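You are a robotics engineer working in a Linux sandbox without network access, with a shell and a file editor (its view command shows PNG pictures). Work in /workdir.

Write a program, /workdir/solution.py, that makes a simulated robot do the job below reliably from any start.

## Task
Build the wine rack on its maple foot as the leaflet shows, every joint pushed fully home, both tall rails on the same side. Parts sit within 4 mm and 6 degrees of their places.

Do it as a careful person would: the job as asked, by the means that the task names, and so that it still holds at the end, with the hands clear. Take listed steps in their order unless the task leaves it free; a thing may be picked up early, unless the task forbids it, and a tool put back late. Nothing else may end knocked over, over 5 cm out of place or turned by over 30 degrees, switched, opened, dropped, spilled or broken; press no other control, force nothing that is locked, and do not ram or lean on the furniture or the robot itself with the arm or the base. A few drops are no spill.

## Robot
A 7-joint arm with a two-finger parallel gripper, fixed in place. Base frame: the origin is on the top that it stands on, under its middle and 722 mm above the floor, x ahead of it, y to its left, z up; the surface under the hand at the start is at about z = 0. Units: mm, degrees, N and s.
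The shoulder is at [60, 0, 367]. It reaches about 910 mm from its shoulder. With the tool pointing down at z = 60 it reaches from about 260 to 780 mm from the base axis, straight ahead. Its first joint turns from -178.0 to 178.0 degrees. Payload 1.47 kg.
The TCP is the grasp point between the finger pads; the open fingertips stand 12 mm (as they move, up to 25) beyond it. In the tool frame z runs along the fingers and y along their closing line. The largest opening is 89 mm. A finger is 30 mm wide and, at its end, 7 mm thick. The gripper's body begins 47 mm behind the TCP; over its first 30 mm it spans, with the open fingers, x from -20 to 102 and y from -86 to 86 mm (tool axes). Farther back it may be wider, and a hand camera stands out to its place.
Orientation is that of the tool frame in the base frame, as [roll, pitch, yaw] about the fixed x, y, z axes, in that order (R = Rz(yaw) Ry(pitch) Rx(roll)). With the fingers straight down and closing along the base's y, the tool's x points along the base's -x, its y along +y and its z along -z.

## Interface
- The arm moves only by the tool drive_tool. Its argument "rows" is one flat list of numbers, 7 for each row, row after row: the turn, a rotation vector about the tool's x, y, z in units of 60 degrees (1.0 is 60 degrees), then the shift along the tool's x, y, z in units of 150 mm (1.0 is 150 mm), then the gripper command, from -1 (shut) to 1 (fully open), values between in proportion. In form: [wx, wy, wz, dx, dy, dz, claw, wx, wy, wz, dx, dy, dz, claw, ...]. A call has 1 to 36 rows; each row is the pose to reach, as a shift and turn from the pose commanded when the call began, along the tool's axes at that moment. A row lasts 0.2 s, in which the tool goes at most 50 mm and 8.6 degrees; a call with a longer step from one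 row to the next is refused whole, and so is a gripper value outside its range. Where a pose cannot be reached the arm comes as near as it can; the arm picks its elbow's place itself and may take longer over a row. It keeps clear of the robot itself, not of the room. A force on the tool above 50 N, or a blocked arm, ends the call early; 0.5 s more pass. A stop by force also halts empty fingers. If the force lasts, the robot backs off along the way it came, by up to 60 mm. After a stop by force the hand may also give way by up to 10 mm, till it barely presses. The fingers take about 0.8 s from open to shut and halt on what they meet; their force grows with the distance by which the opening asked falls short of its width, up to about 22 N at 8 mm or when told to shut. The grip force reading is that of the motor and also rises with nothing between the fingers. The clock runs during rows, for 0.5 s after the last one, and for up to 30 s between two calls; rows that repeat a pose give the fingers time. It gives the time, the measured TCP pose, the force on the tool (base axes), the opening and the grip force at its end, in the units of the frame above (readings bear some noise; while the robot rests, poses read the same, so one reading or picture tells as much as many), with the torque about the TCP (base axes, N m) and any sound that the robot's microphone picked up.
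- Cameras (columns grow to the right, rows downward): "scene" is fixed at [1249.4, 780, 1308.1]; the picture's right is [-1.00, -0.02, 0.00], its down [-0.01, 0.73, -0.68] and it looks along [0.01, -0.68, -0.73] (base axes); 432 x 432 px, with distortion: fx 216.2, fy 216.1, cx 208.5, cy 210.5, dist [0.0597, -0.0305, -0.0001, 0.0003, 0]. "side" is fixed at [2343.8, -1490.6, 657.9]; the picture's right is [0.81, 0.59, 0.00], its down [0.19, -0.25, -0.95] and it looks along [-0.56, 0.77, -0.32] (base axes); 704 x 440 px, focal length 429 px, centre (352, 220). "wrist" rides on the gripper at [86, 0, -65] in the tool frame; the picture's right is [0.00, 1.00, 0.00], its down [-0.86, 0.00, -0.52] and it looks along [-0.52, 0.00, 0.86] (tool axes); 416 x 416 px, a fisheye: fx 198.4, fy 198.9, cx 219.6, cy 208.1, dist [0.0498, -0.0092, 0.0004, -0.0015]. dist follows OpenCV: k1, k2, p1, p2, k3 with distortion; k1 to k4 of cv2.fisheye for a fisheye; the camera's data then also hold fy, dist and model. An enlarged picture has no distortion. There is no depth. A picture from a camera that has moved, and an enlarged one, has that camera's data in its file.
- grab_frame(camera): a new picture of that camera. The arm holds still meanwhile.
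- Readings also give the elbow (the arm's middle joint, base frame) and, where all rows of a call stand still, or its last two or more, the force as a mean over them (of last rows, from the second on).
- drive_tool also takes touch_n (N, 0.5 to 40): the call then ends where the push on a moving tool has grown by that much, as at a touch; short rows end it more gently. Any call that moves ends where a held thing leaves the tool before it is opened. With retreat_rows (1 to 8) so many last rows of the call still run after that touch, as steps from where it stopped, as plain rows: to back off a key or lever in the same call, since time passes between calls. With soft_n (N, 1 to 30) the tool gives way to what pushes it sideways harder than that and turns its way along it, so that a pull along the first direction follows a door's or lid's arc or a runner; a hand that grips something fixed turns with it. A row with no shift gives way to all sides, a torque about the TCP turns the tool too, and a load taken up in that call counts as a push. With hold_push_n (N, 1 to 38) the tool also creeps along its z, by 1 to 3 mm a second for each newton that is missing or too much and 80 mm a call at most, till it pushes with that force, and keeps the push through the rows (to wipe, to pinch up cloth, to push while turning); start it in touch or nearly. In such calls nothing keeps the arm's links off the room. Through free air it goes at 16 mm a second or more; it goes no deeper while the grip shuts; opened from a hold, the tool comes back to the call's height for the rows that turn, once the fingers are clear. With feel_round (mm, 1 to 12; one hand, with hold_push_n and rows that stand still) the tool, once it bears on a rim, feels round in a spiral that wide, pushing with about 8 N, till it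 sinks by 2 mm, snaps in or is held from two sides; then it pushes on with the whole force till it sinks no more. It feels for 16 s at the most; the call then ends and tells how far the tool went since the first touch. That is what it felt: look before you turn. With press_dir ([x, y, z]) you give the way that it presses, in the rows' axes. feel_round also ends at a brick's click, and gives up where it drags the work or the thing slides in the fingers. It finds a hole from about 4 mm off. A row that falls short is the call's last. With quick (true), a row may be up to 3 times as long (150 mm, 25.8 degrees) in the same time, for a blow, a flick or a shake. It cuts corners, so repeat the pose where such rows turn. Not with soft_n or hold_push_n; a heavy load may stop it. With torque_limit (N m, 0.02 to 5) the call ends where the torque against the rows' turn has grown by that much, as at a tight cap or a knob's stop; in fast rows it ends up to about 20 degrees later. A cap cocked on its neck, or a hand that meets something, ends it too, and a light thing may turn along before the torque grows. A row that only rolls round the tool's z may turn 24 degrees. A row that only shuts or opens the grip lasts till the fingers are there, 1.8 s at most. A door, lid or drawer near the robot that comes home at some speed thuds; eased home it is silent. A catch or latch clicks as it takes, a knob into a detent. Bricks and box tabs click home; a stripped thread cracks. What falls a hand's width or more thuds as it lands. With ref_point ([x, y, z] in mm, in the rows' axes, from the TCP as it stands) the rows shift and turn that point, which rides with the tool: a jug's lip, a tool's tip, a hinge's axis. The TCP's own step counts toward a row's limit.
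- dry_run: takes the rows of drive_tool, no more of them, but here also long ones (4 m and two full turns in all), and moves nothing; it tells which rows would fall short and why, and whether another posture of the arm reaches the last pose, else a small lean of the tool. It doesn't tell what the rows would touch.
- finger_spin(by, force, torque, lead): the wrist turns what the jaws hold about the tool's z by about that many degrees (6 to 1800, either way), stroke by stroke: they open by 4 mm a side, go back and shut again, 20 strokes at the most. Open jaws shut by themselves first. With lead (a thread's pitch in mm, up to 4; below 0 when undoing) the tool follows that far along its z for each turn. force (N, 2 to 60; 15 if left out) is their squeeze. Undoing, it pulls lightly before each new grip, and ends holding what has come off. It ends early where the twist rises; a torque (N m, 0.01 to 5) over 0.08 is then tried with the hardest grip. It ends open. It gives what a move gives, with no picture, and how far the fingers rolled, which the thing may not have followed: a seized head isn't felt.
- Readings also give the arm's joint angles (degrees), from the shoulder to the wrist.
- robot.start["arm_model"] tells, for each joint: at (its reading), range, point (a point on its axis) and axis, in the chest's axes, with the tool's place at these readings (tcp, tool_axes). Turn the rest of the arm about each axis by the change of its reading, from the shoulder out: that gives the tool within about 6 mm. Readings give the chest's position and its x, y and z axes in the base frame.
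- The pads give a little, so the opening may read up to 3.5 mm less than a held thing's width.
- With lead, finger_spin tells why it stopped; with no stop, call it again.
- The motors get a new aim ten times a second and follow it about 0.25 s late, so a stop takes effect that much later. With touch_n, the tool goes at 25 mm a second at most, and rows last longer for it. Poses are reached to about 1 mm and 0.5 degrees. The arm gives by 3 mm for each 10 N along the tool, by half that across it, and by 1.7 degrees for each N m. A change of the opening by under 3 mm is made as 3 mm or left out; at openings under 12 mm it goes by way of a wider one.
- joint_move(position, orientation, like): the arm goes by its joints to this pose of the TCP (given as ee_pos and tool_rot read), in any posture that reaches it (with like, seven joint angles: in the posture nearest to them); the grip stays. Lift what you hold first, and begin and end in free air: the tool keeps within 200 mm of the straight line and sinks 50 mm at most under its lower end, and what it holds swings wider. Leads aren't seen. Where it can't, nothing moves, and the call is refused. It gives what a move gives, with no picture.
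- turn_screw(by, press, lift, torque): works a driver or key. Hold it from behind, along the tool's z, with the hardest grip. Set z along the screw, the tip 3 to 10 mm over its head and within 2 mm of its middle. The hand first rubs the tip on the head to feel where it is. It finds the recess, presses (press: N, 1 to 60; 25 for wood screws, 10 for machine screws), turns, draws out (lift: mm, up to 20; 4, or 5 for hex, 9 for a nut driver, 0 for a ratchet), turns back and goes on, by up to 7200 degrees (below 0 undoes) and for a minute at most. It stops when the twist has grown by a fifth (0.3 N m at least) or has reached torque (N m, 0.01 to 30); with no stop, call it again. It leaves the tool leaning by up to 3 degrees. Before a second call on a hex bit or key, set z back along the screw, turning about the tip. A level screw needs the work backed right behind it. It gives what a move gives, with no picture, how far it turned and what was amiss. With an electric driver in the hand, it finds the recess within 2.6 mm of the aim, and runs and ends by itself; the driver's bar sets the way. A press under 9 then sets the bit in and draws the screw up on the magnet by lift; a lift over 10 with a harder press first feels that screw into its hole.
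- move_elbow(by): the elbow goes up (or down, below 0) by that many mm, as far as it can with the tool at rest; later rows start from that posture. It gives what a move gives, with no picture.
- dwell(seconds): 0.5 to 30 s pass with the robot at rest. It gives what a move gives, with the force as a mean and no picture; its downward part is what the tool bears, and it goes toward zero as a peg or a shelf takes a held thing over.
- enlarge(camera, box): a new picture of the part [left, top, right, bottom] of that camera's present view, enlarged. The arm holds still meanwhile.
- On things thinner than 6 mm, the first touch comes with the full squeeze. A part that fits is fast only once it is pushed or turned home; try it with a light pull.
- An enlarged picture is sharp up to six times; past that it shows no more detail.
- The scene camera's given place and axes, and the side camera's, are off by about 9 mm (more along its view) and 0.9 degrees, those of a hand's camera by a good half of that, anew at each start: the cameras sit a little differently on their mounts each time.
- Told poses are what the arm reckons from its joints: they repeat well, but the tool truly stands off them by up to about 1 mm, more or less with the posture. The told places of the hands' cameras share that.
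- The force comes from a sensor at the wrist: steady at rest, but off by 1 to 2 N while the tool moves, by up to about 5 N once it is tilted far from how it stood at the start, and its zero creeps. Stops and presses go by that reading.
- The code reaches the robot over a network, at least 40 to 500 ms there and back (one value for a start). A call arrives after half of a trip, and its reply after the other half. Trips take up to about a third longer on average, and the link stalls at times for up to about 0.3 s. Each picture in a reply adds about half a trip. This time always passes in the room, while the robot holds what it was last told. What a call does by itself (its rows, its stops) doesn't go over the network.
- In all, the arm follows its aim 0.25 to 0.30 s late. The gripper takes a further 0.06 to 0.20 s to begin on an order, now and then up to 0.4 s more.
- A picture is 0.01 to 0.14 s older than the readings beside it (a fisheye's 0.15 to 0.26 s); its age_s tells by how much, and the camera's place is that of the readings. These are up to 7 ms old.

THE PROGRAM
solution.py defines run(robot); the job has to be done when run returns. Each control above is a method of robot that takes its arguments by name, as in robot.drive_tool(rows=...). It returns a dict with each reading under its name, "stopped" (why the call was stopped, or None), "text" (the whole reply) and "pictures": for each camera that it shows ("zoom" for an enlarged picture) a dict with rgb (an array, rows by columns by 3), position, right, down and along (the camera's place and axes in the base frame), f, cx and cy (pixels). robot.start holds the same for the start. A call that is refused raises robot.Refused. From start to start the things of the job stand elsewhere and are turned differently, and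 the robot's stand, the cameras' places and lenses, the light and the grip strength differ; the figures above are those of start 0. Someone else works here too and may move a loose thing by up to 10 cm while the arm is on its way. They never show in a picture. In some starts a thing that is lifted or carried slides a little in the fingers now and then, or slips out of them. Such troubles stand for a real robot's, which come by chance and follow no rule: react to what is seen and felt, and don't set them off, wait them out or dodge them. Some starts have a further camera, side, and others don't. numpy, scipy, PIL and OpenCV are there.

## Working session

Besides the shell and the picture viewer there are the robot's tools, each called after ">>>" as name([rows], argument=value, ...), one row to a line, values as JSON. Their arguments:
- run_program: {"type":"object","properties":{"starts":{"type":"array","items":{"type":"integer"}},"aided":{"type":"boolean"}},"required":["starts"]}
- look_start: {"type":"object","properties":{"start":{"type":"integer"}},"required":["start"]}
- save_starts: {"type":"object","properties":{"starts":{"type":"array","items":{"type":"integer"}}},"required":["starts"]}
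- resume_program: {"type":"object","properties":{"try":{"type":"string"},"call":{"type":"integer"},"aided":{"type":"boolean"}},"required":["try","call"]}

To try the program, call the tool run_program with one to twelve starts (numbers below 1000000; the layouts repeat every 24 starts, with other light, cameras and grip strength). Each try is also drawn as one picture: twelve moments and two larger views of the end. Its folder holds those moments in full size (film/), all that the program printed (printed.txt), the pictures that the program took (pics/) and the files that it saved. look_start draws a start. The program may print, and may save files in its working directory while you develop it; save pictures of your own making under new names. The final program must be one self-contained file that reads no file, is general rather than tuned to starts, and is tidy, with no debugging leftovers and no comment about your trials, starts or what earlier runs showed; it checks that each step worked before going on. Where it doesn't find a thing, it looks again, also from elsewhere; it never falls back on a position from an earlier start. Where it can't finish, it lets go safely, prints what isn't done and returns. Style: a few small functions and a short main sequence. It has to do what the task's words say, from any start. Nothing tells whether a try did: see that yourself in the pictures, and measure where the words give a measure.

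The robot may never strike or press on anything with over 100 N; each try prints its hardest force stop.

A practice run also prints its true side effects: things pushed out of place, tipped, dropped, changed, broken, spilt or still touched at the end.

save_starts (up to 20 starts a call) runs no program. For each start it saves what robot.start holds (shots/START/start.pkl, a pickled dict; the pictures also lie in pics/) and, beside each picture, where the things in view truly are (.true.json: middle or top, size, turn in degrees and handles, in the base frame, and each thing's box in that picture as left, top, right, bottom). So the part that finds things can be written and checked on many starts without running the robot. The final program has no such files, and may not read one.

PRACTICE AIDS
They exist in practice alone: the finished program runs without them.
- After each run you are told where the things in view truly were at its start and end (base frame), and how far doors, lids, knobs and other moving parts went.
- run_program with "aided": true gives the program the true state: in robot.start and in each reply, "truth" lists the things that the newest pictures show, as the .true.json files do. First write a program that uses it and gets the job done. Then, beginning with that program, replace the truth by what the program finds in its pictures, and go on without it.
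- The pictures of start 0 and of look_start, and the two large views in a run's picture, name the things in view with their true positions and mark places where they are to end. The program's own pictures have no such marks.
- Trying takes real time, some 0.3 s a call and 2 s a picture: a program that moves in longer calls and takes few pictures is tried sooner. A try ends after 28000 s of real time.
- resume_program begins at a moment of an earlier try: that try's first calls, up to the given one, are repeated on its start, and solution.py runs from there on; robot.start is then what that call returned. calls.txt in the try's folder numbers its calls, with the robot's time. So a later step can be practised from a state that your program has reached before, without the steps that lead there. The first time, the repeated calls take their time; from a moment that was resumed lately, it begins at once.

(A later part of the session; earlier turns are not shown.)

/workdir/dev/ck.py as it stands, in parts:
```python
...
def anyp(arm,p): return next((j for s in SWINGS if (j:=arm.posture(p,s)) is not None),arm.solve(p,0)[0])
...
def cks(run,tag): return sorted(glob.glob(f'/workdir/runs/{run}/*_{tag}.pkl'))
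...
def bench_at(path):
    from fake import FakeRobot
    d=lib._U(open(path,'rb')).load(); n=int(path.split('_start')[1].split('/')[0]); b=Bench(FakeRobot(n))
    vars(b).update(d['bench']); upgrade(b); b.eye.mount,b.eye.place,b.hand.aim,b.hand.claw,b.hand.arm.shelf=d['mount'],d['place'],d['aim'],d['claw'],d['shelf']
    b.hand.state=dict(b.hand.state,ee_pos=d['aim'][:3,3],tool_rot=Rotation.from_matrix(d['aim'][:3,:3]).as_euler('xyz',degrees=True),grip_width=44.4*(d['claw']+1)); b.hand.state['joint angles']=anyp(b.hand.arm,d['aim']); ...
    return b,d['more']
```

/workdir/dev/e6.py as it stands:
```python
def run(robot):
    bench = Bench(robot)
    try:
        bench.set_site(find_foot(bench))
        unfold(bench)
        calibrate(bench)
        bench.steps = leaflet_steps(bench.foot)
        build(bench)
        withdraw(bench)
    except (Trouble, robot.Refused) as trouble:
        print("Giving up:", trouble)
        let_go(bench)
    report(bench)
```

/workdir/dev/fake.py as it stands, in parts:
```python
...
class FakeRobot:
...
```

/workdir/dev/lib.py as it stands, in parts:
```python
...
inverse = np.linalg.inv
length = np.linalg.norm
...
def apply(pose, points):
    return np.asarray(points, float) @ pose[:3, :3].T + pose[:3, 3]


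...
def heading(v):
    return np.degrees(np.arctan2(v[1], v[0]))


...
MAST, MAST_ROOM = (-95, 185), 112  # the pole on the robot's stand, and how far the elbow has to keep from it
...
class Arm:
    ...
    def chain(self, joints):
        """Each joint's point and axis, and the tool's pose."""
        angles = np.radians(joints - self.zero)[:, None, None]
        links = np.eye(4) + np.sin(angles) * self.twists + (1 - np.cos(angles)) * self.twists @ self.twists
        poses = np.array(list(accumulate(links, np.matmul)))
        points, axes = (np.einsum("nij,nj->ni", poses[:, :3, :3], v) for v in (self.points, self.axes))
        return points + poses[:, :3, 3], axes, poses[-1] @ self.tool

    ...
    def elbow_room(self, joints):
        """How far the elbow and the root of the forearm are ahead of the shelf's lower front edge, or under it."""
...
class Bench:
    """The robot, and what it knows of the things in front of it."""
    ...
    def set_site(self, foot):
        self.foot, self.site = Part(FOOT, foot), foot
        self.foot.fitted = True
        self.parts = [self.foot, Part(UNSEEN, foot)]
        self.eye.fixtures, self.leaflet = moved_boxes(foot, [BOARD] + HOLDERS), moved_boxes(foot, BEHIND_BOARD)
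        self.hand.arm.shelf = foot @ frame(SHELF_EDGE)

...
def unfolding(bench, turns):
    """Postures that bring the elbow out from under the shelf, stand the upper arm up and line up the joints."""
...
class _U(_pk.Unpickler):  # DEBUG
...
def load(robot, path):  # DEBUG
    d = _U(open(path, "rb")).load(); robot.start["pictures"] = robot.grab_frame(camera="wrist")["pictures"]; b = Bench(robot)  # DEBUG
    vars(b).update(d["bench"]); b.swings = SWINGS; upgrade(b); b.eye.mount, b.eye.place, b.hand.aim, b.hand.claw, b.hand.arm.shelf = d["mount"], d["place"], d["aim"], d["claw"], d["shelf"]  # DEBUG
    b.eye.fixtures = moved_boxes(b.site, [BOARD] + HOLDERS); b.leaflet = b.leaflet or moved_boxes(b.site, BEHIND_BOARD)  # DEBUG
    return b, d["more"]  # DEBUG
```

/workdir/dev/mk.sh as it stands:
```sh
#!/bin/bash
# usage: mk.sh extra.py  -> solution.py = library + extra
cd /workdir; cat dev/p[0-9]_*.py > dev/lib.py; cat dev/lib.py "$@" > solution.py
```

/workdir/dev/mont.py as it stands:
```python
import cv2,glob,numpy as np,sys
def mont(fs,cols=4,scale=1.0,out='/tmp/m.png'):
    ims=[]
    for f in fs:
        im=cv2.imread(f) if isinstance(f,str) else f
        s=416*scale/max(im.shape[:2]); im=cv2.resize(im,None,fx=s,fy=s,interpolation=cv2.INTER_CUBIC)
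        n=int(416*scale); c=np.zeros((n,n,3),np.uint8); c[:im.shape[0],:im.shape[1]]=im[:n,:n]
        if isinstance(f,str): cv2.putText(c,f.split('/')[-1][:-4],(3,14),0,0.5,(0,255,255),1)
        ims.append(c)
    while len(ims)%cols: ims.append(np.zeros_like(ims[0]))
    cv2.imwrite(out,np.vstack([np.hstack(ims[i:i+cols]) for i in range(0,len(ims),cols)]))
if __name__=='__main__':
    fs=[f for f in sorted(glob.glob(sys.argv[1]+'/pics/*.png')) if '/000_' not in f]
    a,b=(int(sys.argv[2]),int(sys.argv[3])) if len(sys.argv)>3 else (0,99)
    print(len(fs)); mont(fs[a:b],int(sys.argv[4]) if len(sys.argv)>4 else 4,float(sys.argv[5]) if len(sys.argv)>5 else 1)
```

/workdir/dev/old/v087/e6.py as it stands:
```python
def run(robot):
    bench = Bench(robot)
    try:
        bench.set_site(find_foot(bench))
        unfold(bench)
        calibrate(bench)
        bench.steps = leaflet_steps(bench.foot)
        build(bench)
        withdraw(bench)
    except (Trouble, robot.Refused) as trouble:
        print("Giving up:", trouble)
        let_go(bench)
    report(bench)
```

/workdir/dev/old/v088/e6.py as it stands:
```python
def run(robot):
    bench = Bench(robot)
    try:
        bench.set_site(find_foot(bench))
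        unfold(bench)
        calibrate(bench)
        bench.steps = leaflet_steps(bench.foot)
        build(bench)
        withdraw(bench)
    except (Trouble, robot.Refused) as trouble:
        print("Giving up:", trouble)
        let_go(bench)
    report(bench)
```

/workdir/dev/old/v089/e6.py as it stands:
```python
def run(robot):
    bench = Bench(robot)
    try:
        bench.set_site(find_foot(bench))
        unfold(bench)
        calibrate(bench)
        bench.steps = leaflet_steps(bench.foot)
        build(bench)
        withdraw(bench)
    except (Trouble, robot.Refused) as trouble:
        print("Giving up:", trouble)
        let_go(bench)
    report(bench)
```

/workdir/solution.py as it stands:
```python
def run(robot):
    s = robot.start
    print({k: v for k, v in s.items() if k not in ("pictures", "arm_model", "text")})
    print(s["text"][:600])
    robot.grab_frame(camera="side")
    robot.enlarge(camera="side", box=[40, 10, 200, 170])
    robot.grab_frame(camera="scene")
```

>>> resume_program(try="093_start3068", call=423)

```text
start 3068: the program ran to its end; ended at 641 s after 3 calls; force stops 0; side effects: wr body1 is still touched; picture: runs/094_start3068/film.png
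truly, at the start (base frame, mm): tall notched rail middle [375.0, -585.0, 45.0], turned 180.0 degrees; low scalloped rail middle [375.0, -641.0, 35.0], turned 180.0 degrees; notched maple runner middle [375.0, -200.0, 25.0], turned 90.0 degrees; tall notched rail middle [375.0, -697.0, 45.0], turned 180.0 degrees; low scalloped rail middle [375.0, -753.0, 35.0], turned 180.0 degrees; notched maple runner middle [430.0, -82.0, 25.0], turned -80.0 degrees; turned walnut post middle [480.0, -22.0, 89.0], turned 90.0 degrees; red finial middle [534.0, -148.0, 27.0], turned 120.0 degrees; turned walnut post middle [410.0, -22.0, 89.0], turned 90.0 degrees; red finial middle [356.0, 24.0, 15.0], turned 0.0 degrees; turned walnut post middle [340.0, -22.0, 89.0], turned 90.0 degrees; red finial middle [532.0, -218.0, 27.0], turned -154.0 degrees; turned walnut post middle [270.0, -22.0, 89.0], turned 90.0 degrees; red finial middle [183.0, -11.0, 12.0], turned -64.0 degrees; wine rack leaflet middle [25.0, -350.0, 133.0], turned 77.0 degrees; maple rack foot middle [345.0, -390.0, 25.0], turned 90.0 degrees
truly, at the end (base frame, mm): tall notched rail middle [401.0, -394.0, 45.0], turned 92.0 degrees; low scalloped rail middle [281.0, -399.0, 35.0], turned 92.0 degrees; notched maple runner middle [348.0, -528.0, 146.0], turned 91.0 degrees; tall notched rail middle [406.0, -397.0, 168.0], turned -89.0 degrees; low scalloped rail middle [166.0, -558.0, 325.0], turned -179.0 degrees; notched maple runner middle [342.0, -269.0, 155.0], turned -88.0 degrees; turned walnut post middle [440.0, -525.0, 97.0], turned 33.0 degrees; red finial middle [534.0, -148.0, 27.0], turned 120.0 degrees; turned walnut post middle [432.0, -265.0, 97.0], turned 58.0 degrees; red finial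 middle [356.0, 24.0, 15.0], turned 0.0 degrees; turned walnut post middle [254.0, -530.0, 97.0], turned 13.0 degrees; red finial middle [532.0, -218.0, 27.0], turned -154.0 degrees; turned walnut post middle [246.0, -273.0, 113.0], turned 36.0 degrees; red finial middle [183.0, -11.0, 12.0], turned -64.0 degrees; wine rack leaflet middle [25.0, -350.0, 133.0], turned 77.0 degrees; maple rack foot middle [341.0, -396.0, 25.0], turned 92.0 degrees
{'stopped': 'the arm was blocked (forearm on something outside); the commanded pose is now the measured one', 'time': 640.4, 'ee_pos': [166.7, -558.3, 340.3], 'tool_rot': [-176.5, -13.4, -0.2], 'ft_force': [0.0, 0.0, -1.0], 'moment': [-0.03, 0.01, 0.01], 'grip_width': 11.9, 'finger_force': 19.7, 'joint angles': [-83.8, 20.2, -0.9, 89.0, 14.6, 73.6, -89.4], 'elbow': [75.2, -150.0, 623.9], 'the forearm leant on something, up to 14 N': '', 'chest position': [0.0, -0.1, 367.2], 'chest axes': [[1.0, 0.0, -0.0002], [0.0, 1.0, 0.0002], [0.0002, -0.0002, 1.0]], 'stops so far': 1}
time: 640.4
ee_pos: [166.7, -558.3, 340.3]
tool_rot: [-176.5, -13.4, -0.2]
ft_force: [0.0, 0.0, -1.0]
moment: [-0.03, 0.01, 0.01]
grip_width: 11.9
finger_force: 19.7
joint angles: [-83.8, 20.2, -0.9, 89.0, 14.6, 73.6, -89.4]
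elbow: [75.2, -150.0, 623.9]
the forearm leant on something, up to 14 N
chest position: [0.0, -0.1, 367.2]
chest axes: [[1.0, 0.0, -0.0002], [0.0, 1.0, 0.0002], [0.0002, -0.0002, 1.0]]
stops so far: 1
stopped: the arm was blocked (forearm on something outside); the commanded pose is now the measured one
```

```bash
cd /workdir; ls runs/094_start3068/pics | tail; python - <<'E'
import cv2,glob,numpy as np
fs=sorted(glob.glob('runs/094_start3068/pics/*zoom.png'))
im=cv2.imread(fs[-1]); print(fs[-1],im.shape)
f2=sorted(glob.glob('runs/094_start3068/pics/*side.png'))[-1]
im2=cv2.imread(f2)[:330,:330]
cv2.imwrite('/tmp/a.png',np.hstack([cv2.resize(x,(800,800),interpolation=cv2.INTER_CUBIC) for x in (im,im2)]))
E
grep -h "forearm" -B3 runs/061_start13/log.txt | cut -c1-200
```

```text
469_side.json
469_side.png
470_zoom.json
470_zoom.png
471_scene.json
471_scene.png
runs/094_start3068/pics/470_zoom.png (440, 704, 3)
gripped 23.1 27.9 [ 0.1  0.2 -0.2]
lifted 23.1 [ 0.  -0.2 -0.8] 22.46 22.0 634.1
posture [ -81.29   18.46    0.28  122.39   32.97   92.11 -156.53] [-38.2 -11.5   1.1 144.5   1.1  47.7 -58.4] 35.09
TROUBLE the arm was stopped on its way 640.5 the arm was blocked (forearm on something outside); the commanded pose is now the measured one
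REFUSED 2 [-38. -11.   1. 144.   1.  48. -58.] [  7.  39.  -1. 108. -36.  94. 138.]
posture [-15.54  14.01   0.27 126.38 -17.72  70.76  39.6 ] [-38.2 -11.5   1.3 144.7   0.8  47.1 -56.9] 35.02
TROUBLE the arm was stopped on its way 643.4 the arm was blocked (forearm on something outside); the commanded pose is now the measured one
```

View /tmp/a.png

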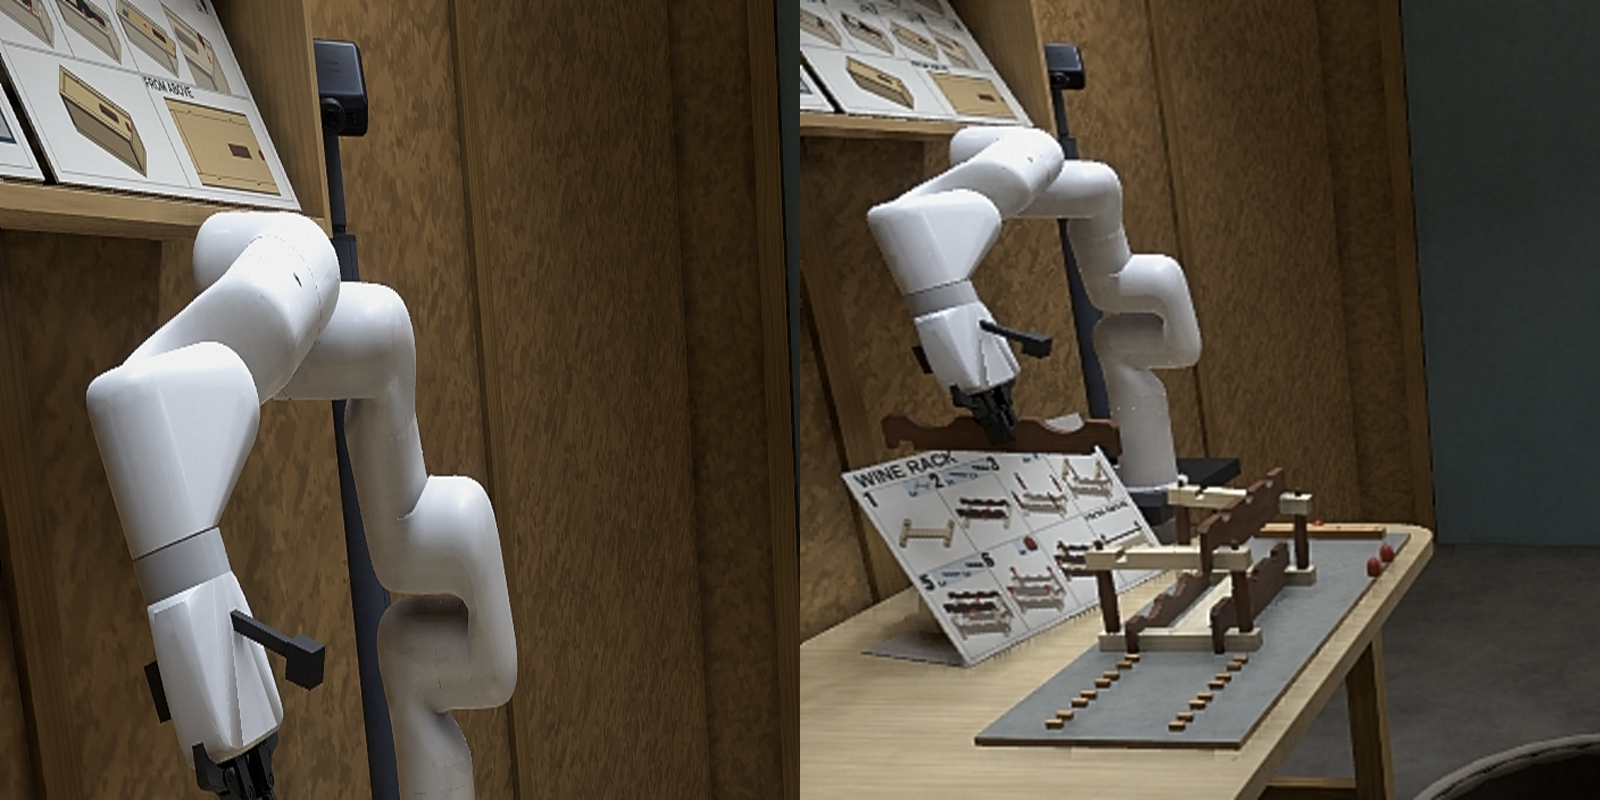

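```bash
cd /workdir; dev/mk.sh dev/e6.py; cd dev; export OMP_NUM_THREADS=1 OPENBLAS_NUM_THREADS=1; cat > t62.py <<'E'
from ck import *
import json
b,_=bench_at(cks('093_start3068','fit')[10]); arm=b.hand.arm
j=np.array([-83.8, 20.2, -0.9, 89.0, 14.6, 73.6, -89.4])
pts,ax,tool=arm.chain(j); print(pts.round(),ax.round(2),tool[:3,3],arm.elbow_room(j))
c=json.load(open('/workdir/runs/094_start3068/pics/470_zoom.json')); print(c)
im=cv2.imread('/workdir/runs/094_start3068/pics/470_zoom.png'); k=2; im=cv2.resize(im,None,fx=k,fy=k,interpolation=cv2.INTER_CUBIC)
def pr(p):
    d=np.array(p)-c['position']; return (np.array([d@c['right'],d@c['down']])/(d@c['along'])*c['f']+[c['cx'],c['cy']])*k
def dot(p,col,r=4): cv2.circle(im,tuple(int(v) for v in pr(p)),r,col,-1)
for p in pts: dot(p,(0,255,0))
dot(tool[:3,3],(0,255,255))
root = pts[4] + ax[4] * ((pts[3] - pts[4]) @ ax[4] + 40)
for p in (pts[3]-90*ax[3],pts[3]+45*ax[3],root): dot(p,(0,0,255)); print(apply(inverse(arm.shelf),p))
for y in range(-300,500,50): dot(apply(arm.shelf,[0,y,0]),(255,0,0),3)
print('px per mm',length(pr(pts[3]+10*Z)-pr(pts[3]))/10)
cv2.imwrite('/tmp/a.png',im)
E
python -W ignore t62.py
```

```text
[[  60.   -0.  367.]
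 [  60.   -0.  367.]
 [  71. -101.  642.]
 [  75. -150.  624.]
 [ 107. -497.  585.]
 [ 107. -497.  585.]
 [ 132. -567.  486.]] [[ 0.    0.    1.  ]
 [ 0.99  0.11 -0.  ]
 [ 0.04 -0.34  0.94]
 [ 1.    0.09 -0.01]
 [ 0.09 -0.94 -0.33]
 [ 0.97  0.01  0.23]
 [ 0.23  0.06 -0.97]] [ 166.43 -558.03  340.66] 73.65850793115469
{'position': [1071.1, -1934.8, 640.6], 'right': [0.9989, 0.0477, 0.0], 'down': [0.0147, -0.3076, -0.9514], 'along': [-0.0454, 0.9503, -0.3079], 'f': 1257.4, 'cx': 968.0, 'cy': 577.5, 'age_s': 0.023}
[-23.93 231.06 -75.52]
[110.46 243.8  -76.24]
[ 71.92 176.58 -15.92]
px per mm 1.529024262609648
```

View /tmp/a.png

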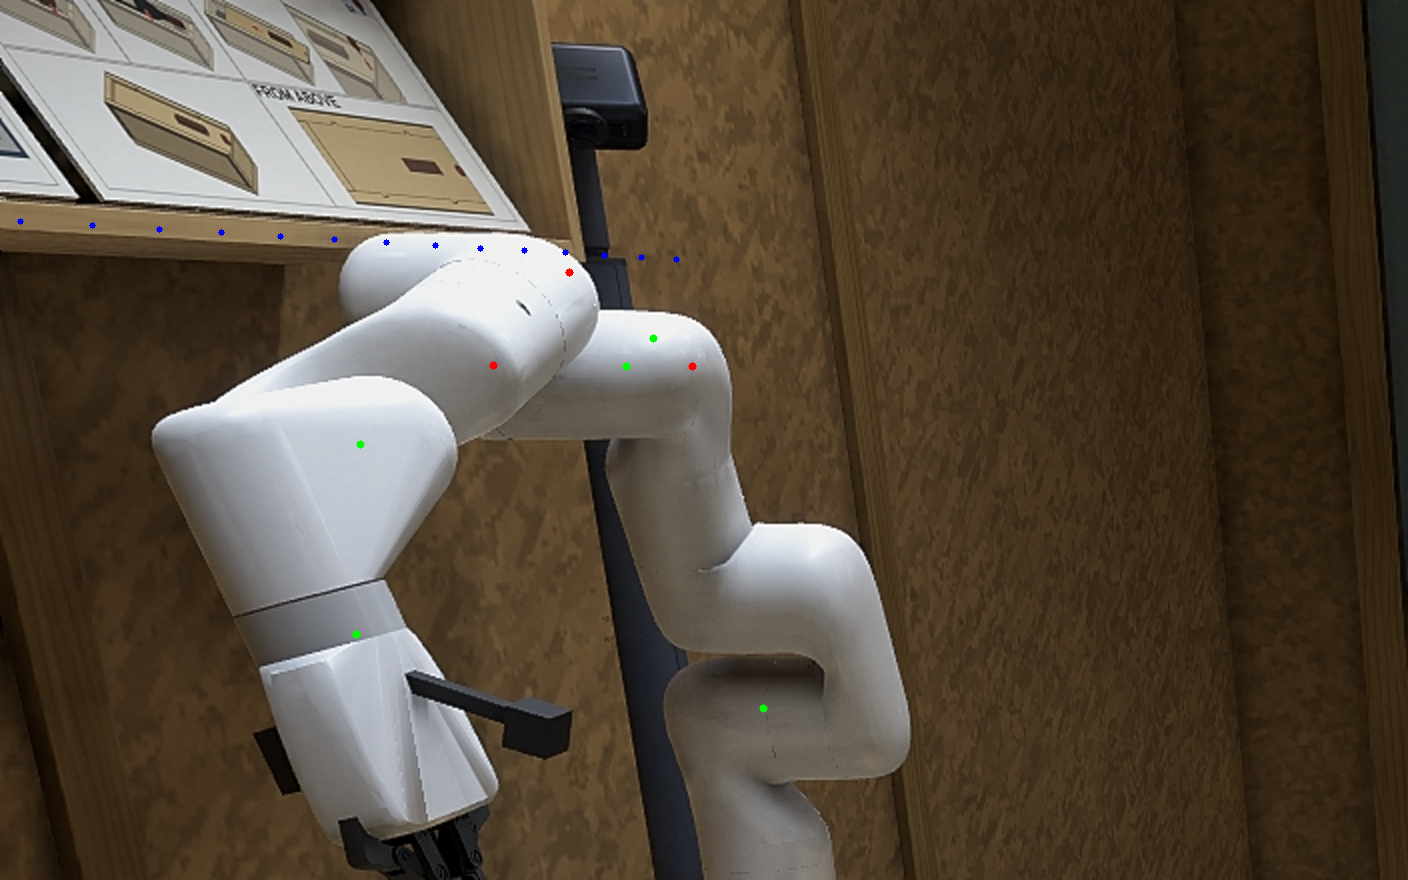

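```bash
cd /workdir/dev; mkdir -p old/v093; cp p*.py e6.py old/v093/; export OMP_NUM_THREADS=1 OPENBLAS_NUM_THREADS=1; cat > t63.py <<'E'
from ck import *
from fake import FakeRobot
def bump(arm,j):
    points, axes, _ = arm.chain(j)
    root = points[4] + axes[4] * ((points[3] - points[4]) @ axes[4] + 65) - 90*axes[3]
    a,_,z=apply(inverse(arm.shelf),root); return np.hypot(max(a,0),min(z,0)),a,z
rows=[]
for run in sorted(glob.glob('/workdir/runs/0[89][0-9]_start*')):
    if int(run.split('/')[-1][:3]) not in (89,90,93): continue
    fs=sorted(glob.glob(run+'/*_measure.pkl')+glob.glob(run+'/*_inspect.pkl')+glob.glob(run+'/*_verify.pkl')+glob.glob(run+'/*_survey.pkl'))
    if not fs: continue
    b,_=bench_at(fs[0]); arm=b.hand.arm
    for f in fs:
        d=lib._U(open(f,'rb')).load()
        for tool in [d['aim']]+[v['tool'] for v in d['more'].get('views',[])][:7]:
            j=anyp(arm,tool); rows.append((*bump(arm,j),arm.elbow_room(j),f.split('/',3)[3],j.round()))
rows.sort(key=lambda r:r[0]); seen=set()
for r in rows:
    if r[4] in seen: continue
    seen.add(r[4])
    if len(seen)<25: print(np.array(r[:4]).round(),*r[4:])
print(len(seen))
E
python -W ignore t63.py; cat fake.py; ls t*.py | tr '\n' ' '; grep -l unfolding t*.py
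```

```text
[ 52.  22. -47.  64.] 089_start3052/0630.0_verify.pkl [-75.  15.   0. 115.  19.  43. -73.]
[ 52.   1. -52.  69.] 089_start3038/0772.2_verify.pkl [ -81.   17.    0.  112.   33.   50. -101.]
[53. 53. 10. 58.] 090_start3062/0561.5_verify.pkl [ -63.   11.    0.   89.   16.   85. -107.]
[ 53.   2. -53.  70.] 093_start3076/0872.5_verify.pkl [ -80.   18.    0.  112.   33.   50. -101.]
[53. 53. 10. 58.] 089_start3038/0598.6_verify.pkl [ -63.   11.    0.   89.   16.   85. -107.]
[53. 53. 10. 59.] 093_start3069/0880.1_verify.pkl [ -63.   11.    0.   88.   16.   85. -106.]
[53. 53. 11. 58.] 089_start3045/0496.7_verify.pkl [ -63.   11.    0.   89.   16.   85. -106.]
[53. 53. 10. 58.] 090_start3061/0470.2_verify.pkl [ -63.   11.    0.   89.   16.   85. -106.]
[54. 54. 10. 59.] 090_start3065/0492.1_verify.pkl [ -63.   11.    0.   88.   16.   85. -107.]
[54. 54. 10. 59.] 089_start3050/0468.1_verify.pkl [ -63.   11.    0.   88.   16.   85. -107.]
[54. 54. 10. 58.] 089_start3048/0495.1_verify.pkl [ -63.   11.    0.   89.   16.   85. -106.]
[54. 54. 10. 59.] 090_start3066/0652.5_verify.pkl [ -63.   11.    0.   88.   16.   85. -106.]
[54. 54.  9. 60.] 093_start3070/0576.0_verify.pkl [ -63.   12.    0.   88.   15.   85. -106.]
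[54. 54. 10. 59.] 093_start3072/0563.8_verify.pkl [ -63.   11.    0.   88.   16.   85. -106.]
[54. 54.  9. 60.] 093_start3076/0647.3_verify.pkl [ -63.   12.    0.   88.   16.   85. -106.]
[54. 54.  9. 60.] 089_start3044/0560.2_verify.pkl [ -63.   12.    0.   88.   15.   85. -106.]
[54. 54.  9. 60.] 093_start3057/0577.1_verify.pkl [ -63.   12.    0.   88.   16.   85. -106.]
[54. 54. 11. 60.] 093_start3068/0502.6_verify.pkl [ -63.   11.    0.   87.   16.   86. -106.]
[54. 54. 10. 59.] 090_start3058/0532.1_verify.pkl [ -63.   11.    0.   88.   16.   85. -106.]
[55. 55. 10. 59.] 089_start3052/0461.3_verify.pkl [ -63.   11.    0.   88.   16.   85. -106.]
[55. 55. 10. 59.] 090_start3056/0500.6_verify.pkl [ -63.   11.    0.   88.   16.   85. -106.]
[55. 55.  9. 60.] 090_start3064/0529.6_verify.pkl [ -63.   12.    0.   88.   16.   85. -106.]
[55. 55. 11. 59.] 089_start3046/0682.0_verify.pkl [ -63.   11.    0.   88.   16.   85. -106.]
[55. 55.  9. 61.] 093_start3074/0470.9_verify.pkl [ -63.   12.    0.   87.   16.   85. -106.]
1630
from s1 import *
import lib
lib.log=lambda *a: print(*[round(x, 2) if isinstance(x, float) else x for x in a])
class FakeRobot:
    def __init__(s,n): s.start=pickle.load(open(f'/workdir/shots/{n%24}/start.pkl','rb'))
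    def dwell(s,**k): return s.start
    def grab_frame(s,**k): return s.start
def fake(n,site):
    b=Bench(FakeRobot(n)); b.set_site(site); put(b,next(p for p in b.viewpoints(apply(site,[100,100,0])) if b.hand.arm.posture(p) is not None)); return b
def put(b,p,w=None,s=0):
    b.hand.aim=p; b.hand.state=dict(b.hand.state,ee_pos=p[:3,3],tool_rot=Rotation.from_matrix(p[:3,:3]).as_euler('xyz',degrees=True),grip_width=w or 40); b.hand.state['joint angles']=b.hand.arm.posture(p,s)
t1.py t10.py t11.py t12.py t13.py t14.py t15.py t16.py t17.py t18.py t19.py t2.py t20.py t21.py t22.py t23.py t24.py t25.py t26.py t27.py t28.py t29.py t3.py t30.py t31.py t32.py t33.py t34.py t35.py t36.py t37.py t38.py t39.py t4.py t40.py t41.py t42.py t43.py t44.py t45.py t46.py t47.py t48.py t49.py t5.py t50.py t51.py t52.py t53.py t54.py t55.py t56.py t57.py t58.py t59.py t6.py t60.py t61.py t62.py t63.py t7.py t8.py t9.py t_ik.py t10.py
t13.py
```

```bash
cd /workdir/dev; export OMP_NUM_THREADS=1 OPENBLAS_NUM_THREADS=1; cat s1.py | head -20; cat > t64.py <<'E'
from ck import *
from fake import FakeRobot
import json
def bump(arm,j):
    points, axes, _ = arm.chain(j)
    root = points[4] + axes[4] * ((points[3] - points[4]) @ axes[4] + 65) - 90*axes[3]
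    a,_,z=apply(inverse(arm.shelf),root); return np.hypot(max(a,0),min(z,0))
def old(self,joints):
    points, axes, _ = self.chain(joints)
    if length(points[3, :2] - MAST) < MAST_ROOM: return 0
    root = points[4] + axes[4] * ((points[3] - points[4]) @ axes[4] + 40)
    ahead, _, above = apply(inverse(self.shelf), [points[3] - 90 * axes[3], points[3] + 45 * axes[3], root]).T
    return np.hypot(np.maximum(ahead, 0), np.minimum(above, 0)).min()
for n in range(24):
    run=next(r for r in sorted(glob.glob('/workdir/runs/0[89][0-9]_start*'))[::-1] if int(r.split('start')[1])%24==n and glob.glob(r+'/*_fit.pkl'))
    d=lib._U(open(sorted(glob.glob(run+'/*_fit.pkl'))[0],'rb')).load()
    b=Bench(FakeRobot(n)); b.set_site(d['bench']['site']); arm=b.hand.arm; now=b.hand.joints
    path=np.r_[[now],unfolding(b,(0, 15, -15, 30, -30, 45, 60, 75))]
    js=[j for a,c in zip(path,path[1:]) for j in np.linspace(a,c,12)]
    print(n,now.round(),'start',round(old(arm,now)),round(bump(arm,now)),'path',round(min(old(arm,j) for j in js)),round(min(bump(arm,j) for j in js)),(path[2]-now).round())
E
python -W ignore t64.py
```

```text
import sys,pickle,time; sys.path.insert(0,'dev')
from lib import *
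import dbg
from mont import mont
def views_of(run):
    d=pickle.load(open(f"/workdir/runs/{run}/survey.pkl",'rb')); vs=[]
    for x in d['views']:
        v=View.__new__(View); v.__dict__.update(x); v.rgb=v.image.clip(0,255).astype(np.uint8); vs.append(v)
    return d['foot'],vs
if __name__=='__main__':
    site,vs=views_of('018_start0')
    v=vs[1]
    rgb=cv2.imread('runs/018_start0/pics/038_zoom.png')
    k=3; im=cv2.resize(rgb,None,fx=k,fy=k,interpolation=cv2.INTER_CUBIC)
    for sh,y in ((TALL,-195),(LOW,-251),(TALL,-307),(LOW,-363)):
        p,s=refine(sh,site@frame([30,y,0]),[vs[0],v,vs[2]],[5,5,0,0,0,2]); print(sh.name,between(site,p),s)
        pts,_=sh.outline(apply(inverse(p),v.camera[:3,3]))
        for a in v.project(apply(p,pts)): cv2.circle(im,tuple(int(round(((x+.5)*k-.5)*16)) for x in a),16,(0,255,0),-1,shift=4)
    cv2.imwrite('/tmp/m.png',im)
0 [-141.  -25.   45.  130.   18.   69.   75.] start 61 57 path 61 57 [-1. -7. 13. -7.  9.  9. -8.]
1 [-97. -53.  71. 129.  50.  80. 131.] start 194 237 path 89 161 [15.  0.  0. -6.  0.  6.  0.]
2 [-48.  -9.  14. 130.   3.  60. 144.] start 34 89 path 34 81 [ 63.   1. -17.  -6.  -3.   6.   3.]
3 [  93.  -38.  -66.  127.  -36.   74. -136.] start 41 99 path 41 99 [ 26. -14.  -4.  -1. -12.   8.  10.]
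4 [  84.  -36.  -70.  132.  -37.   67. -145.] start 94 228 path 91 183 [ 0.  0.  0. -6.  0.  6.  0.]
5 [  30.    2.    7.  112.   -0.   66. -143.] start 93 172 path 93 158 [0. 0. 0. 0. 0. 0. 0.]
6 [  96.  -43.  -57.  140.  -37.   71. -119.] start 57 122 path 57 122 [ 27. -12.  -7.  -7. -11.  14.  10.]
7 [  71.  -11.  -17.  132.   -4.   58. -124.] start 42 144 path 42 108 [  3.  -1. -17.  -6.  -4.   6.   3.]
8 [-18.  19. -77. 106.  20.  71.  79.] start 60 60 path 60 60 [  8.  11. -13.  -7.  13.  10.  -9.]
9 [-19.  28. -78. 105.  29.  71.  75.] start 100 106 path 92 106 [ 0.  0.  0. -6.  0.  6.  0.]
10 [-31.   4.   4. 119.  -0.  57. 153.] start 87 162 path 87 151 [ 0.  0.  0. -6.  0.  6.  0.]
11 [  29.    2.    7.  112.   -0.   66. -144.] start 92 172 path 92 157 [0. 0. 0. 0. 0. 0. 0.]
12 [-43.  -4.   4. 126.   0.  58. 141.] start 41 93 path 41 93 [27. -0. 17. -6.  1.  6. -1.]
13 [ -96.   48.  109.  129.  -46.   76. -144.] start 115 249 path 95 183 [ 0.  0.  0. -6.  0.  6.  0.]
14 [-114.   -8.   50.  128.    7.   57.  112.] start 30 54 path 30 54 [42. -3. 17. -6.  4.  6. -3.]
15 [  42.   -6.    4.  133.    0.   53. -135.] start 67 157 path 67 147 [ 0.  0.  0. -6.  0.  6.  0.]
16 [-34.  15. -62. 108.  14.  66.  79.] start 40 21 path 40 21 [ 29.   7. -17.  -6.   8.   8.  -6.]
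17 [-118.  -16.   38.  135.   12.   58.   93.] start 26 30 path 26 30 [-17.  -4.  16.  -6.   7.   7.  -5.]
18 [  79.  -29.  -69.  133.  -31.   62. -152.] start 79 203 path 79 180 [ 0.  0.  0. -6.  0.  6.  0.]
19 [-100.  -54.   70.  129.   51.   81.  128.] start 124 192 path 104 181 [ 0.  0.  0. -6.  0.  6.  0.]
20 [-99. -11.  47. 126.   9.  62. 124.] start 33 83 path 33 83 [42. -4. 16. -6.  5.  7. -4.]
21 [-101.  -33.   47.  137.   25.   69.  111.] start 52 103 path 52 103 [ 0. -8. 11. -1. 10.  5. -9.]
22 [-54.  14. -35. 106.   9.  63.  88.] start 47 15 path 47 2 [29. -3. 18. -6. -6.  5.  4.]
23 [-97. -53.  69. 128.  49.  82. 131.] start 116 184 path 101 176 [ 0.  0.  0. -6.  0.  6.  0.]
```

```bash
cd /workdir/dev; export OMP_NUM_THREADS=1 OPENBLAS_NUM_THREADS=1; cat > t65.py <<'E'
from ck import *
from fake import FakeRobot
import json
def bumpp(arm,j):
    points, axes, _ = arm.chain(j)
    return points[4] + axes[4] * ((points[3] - points[4]) @ axes[4] + 65) - 90*axes[3]
ims=[]
for n in (16,17,22,14,0,8):
    run=next(r for r in sorted(glob.glob('/workdir/runs/0[89][0-9]_start*'))[::-1] if int(r.split('start')[1])%24==n and glob.glob(r+'/*_fit.pkl'))
    d=lib._U(open(sorted(glob.glob(run+'/*_fit.pkl'))[0],'rb')).load()
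    b=Bench(FakeRobot(n)); b.set_site(d['bench']['site']); arm=b.hand.arm; now=b.hand.joints
    path=np.r_[[now],unfolding(b,(0, 15, -15, 30, -30, 45, 60, 75))]
    print(n,run,'site',b.site[:3,3],heading(b.site[:3,0]))
    for j in np.linspace(path[0],path[1],4): print('   ',apply(inverse(arm.shelf),bumpp(arm,j)).round())
    for m in (n,n+24,n+48):
        f=f'/workdir/shots/{m}/pics/000_side.png'
        try: c=json.load(open(f[:-3]+'json'))
        except: continue
        im=cv2.imread(f); k=3; im=cv2.resize(im,None,fx=k,fy=k,interpolation=cv2.INTER_CUBIC)
        def pr(p):
            d=np.array(p)-c['position']; return (np.array([d@c['right'],d@c['down']])/(d@c['along'])*c['f']+[c['cx'],c['cy']])*k
        def dot(p,col,r=3): cv2.circle(im,tuple(int(v) for v in pr(p)),r,col,-1)
        for y in range(-300,350,50): dot(apply(arm.shelf,[0,y,0]),(255,0,0),2)
        dot(bumpp(arm,now),(0,0,255)); [dot(p,(0,255,0)) for p in arm.chain(now)[0]]
        x,y=pr(bumpp(arm,now)).astype(int); im=cv2.copyMakeBorder(im,250,250,250,250,0); ims.append(im[y+100:y+500,x+50:x+450]); print('pic',m); break
mont(ims,3,1.0,'/tmp/a.png')
E
python -W ignore t65.py
```

```text
16 /workdir/runs/090_start3064 site [ 344.47 -390.02   12.  ] -0.14194831069262662
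    [ 21. 211.   6.]
    [ 35. 214.  11.]
    [ 50. 219.  16.]
    [ 66. 227.  22.]
pic 16
17 /workdir/runs/090_start3065 site [ 345.07 -389.72   12.  ] -0.091728086960883
    [ 30. 301.   6.]
    [ 41. 304.  10.]
    [ 53. 306.  14.]
    [ 65. 306.  16.]
pic 17
22 /workdir/runs/093_start3070 site [ 345.02 -389.33   12.  ] -0.19408863848621796
    [ 12. 182.  -9.]
    [  4. 183.  -7.]
    [ -3. 185.  -4.]
    [ -9. 188.  -2.]
pic 22
14 /workdir/runs/090_start3062 site [ 345.21 -390.1    12.  ] -0.18966245220069033
    [ 54. 253.  -0.]
    [ 60. 257.   4.]
    [ 66. 260.   8.]
    [ 73. 262.  11.]
pic 14
0 /workdir/runs/093_start3072 site [ 344.96 -390.43   12.  ] -0.12898196565815886
    [ 57. 340.  21.]
    [ 75. 340.  23.]
    [ 93. 337.  24.]
    [111. 331.  23.]
pic 0
8 /workdir/runs/090_start3056 site [ 343.41 -390.05   12.  ] 0.04714567322088348
    [ 60. 227.  17.]
    [ 82. 231.  20.]
    [105. 238.  22.]
    [129. 247.  24.]
pic 8Traceback (most recent call last):
  File "/workdir/dev/t65.py", line 26, in <module>
    mont(ims,3,1.0,'/tmp/a.png')
    ~~~~^^^^^^^^^^^^^^^^^^^^^^^^
  File "/workdir/dev/mont.py", line 6, in mont
    s=416*scale/max(im.shape[:2]); im=cv2.resize(im,None,fx=s,fy=s,interpolation=cv2.INTER_CUBIC)
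                                      ~~~~~~~~~~^^^^^^^^^^^^^^^^^^^^^^^^^^^^^^^^^^^^^^^^^^^^^^^^^
cv2.error: OpenCV(4.12.0) /io/opencv/modules/imgproc/src/resize.cpp:4208: error: (-215:Assertion failed) !ssize.empty() in function 'resize'
```

View /tmp/a.png

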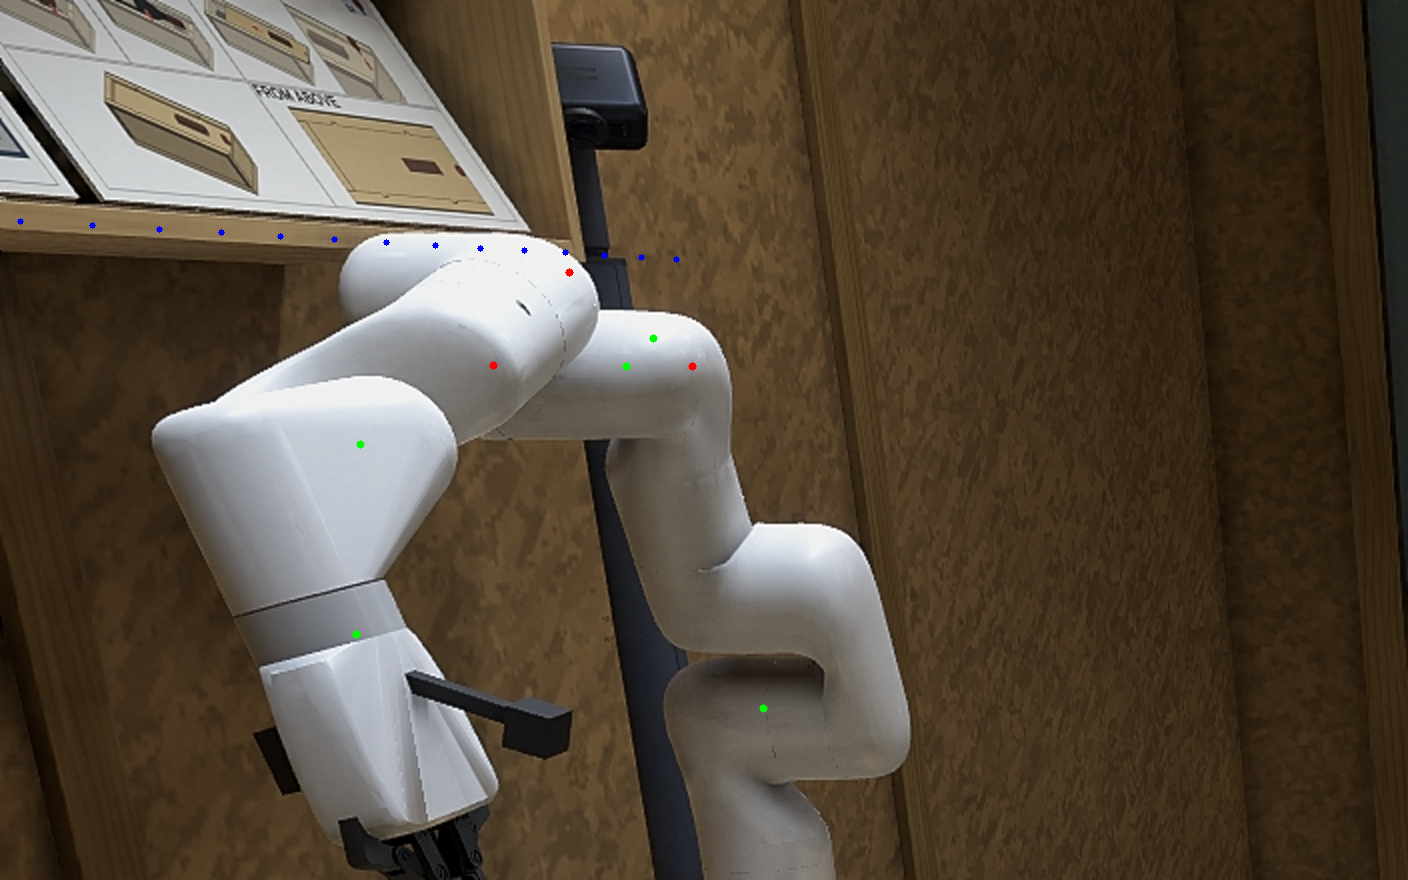

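```bash
cd /workdir/dev; export OMP_NUM_THREADS=1 OPENBLAS_NUM_THREADS=1; python - <<'E'
s=open('t65.py').read()
s=s.replace("x,y=pr(bumpp(arm,now)).astype(int); im=cv2.copyMakeBorder(im,250,250,250,250,0); ims.append(im[y+100:y+500,x+50:x+450]); print('pic',m); break","x,y=pr(bumpp(arm,now)).astype(int); x=np.clip(x,300,im.shape[1]-300); y=np.clip(y,200,im.shape[0]-400); ims.append(im[y-200:y+400,x-300:x+300]); print('pic',m,c['position']); break").replace("mont(ims,3,1.0","mont(ims,3,1.45")
open('t65.py','w').write(s)
E
python -W ignore t65.py | grep pic
```

```text
pic 16 [2466.6, 578.5, 568.2]
pic 17 [1425.6, -1933.1, 662.3]
pic 22 [1274.4, 1131.2, 763.5]
pic 14 [2194.9, -2044.1, 676.8]
pic 0 [2343.8, -1490.6, 657.9]
pic 8 [2509.1, -1796.5, 758.4]
```

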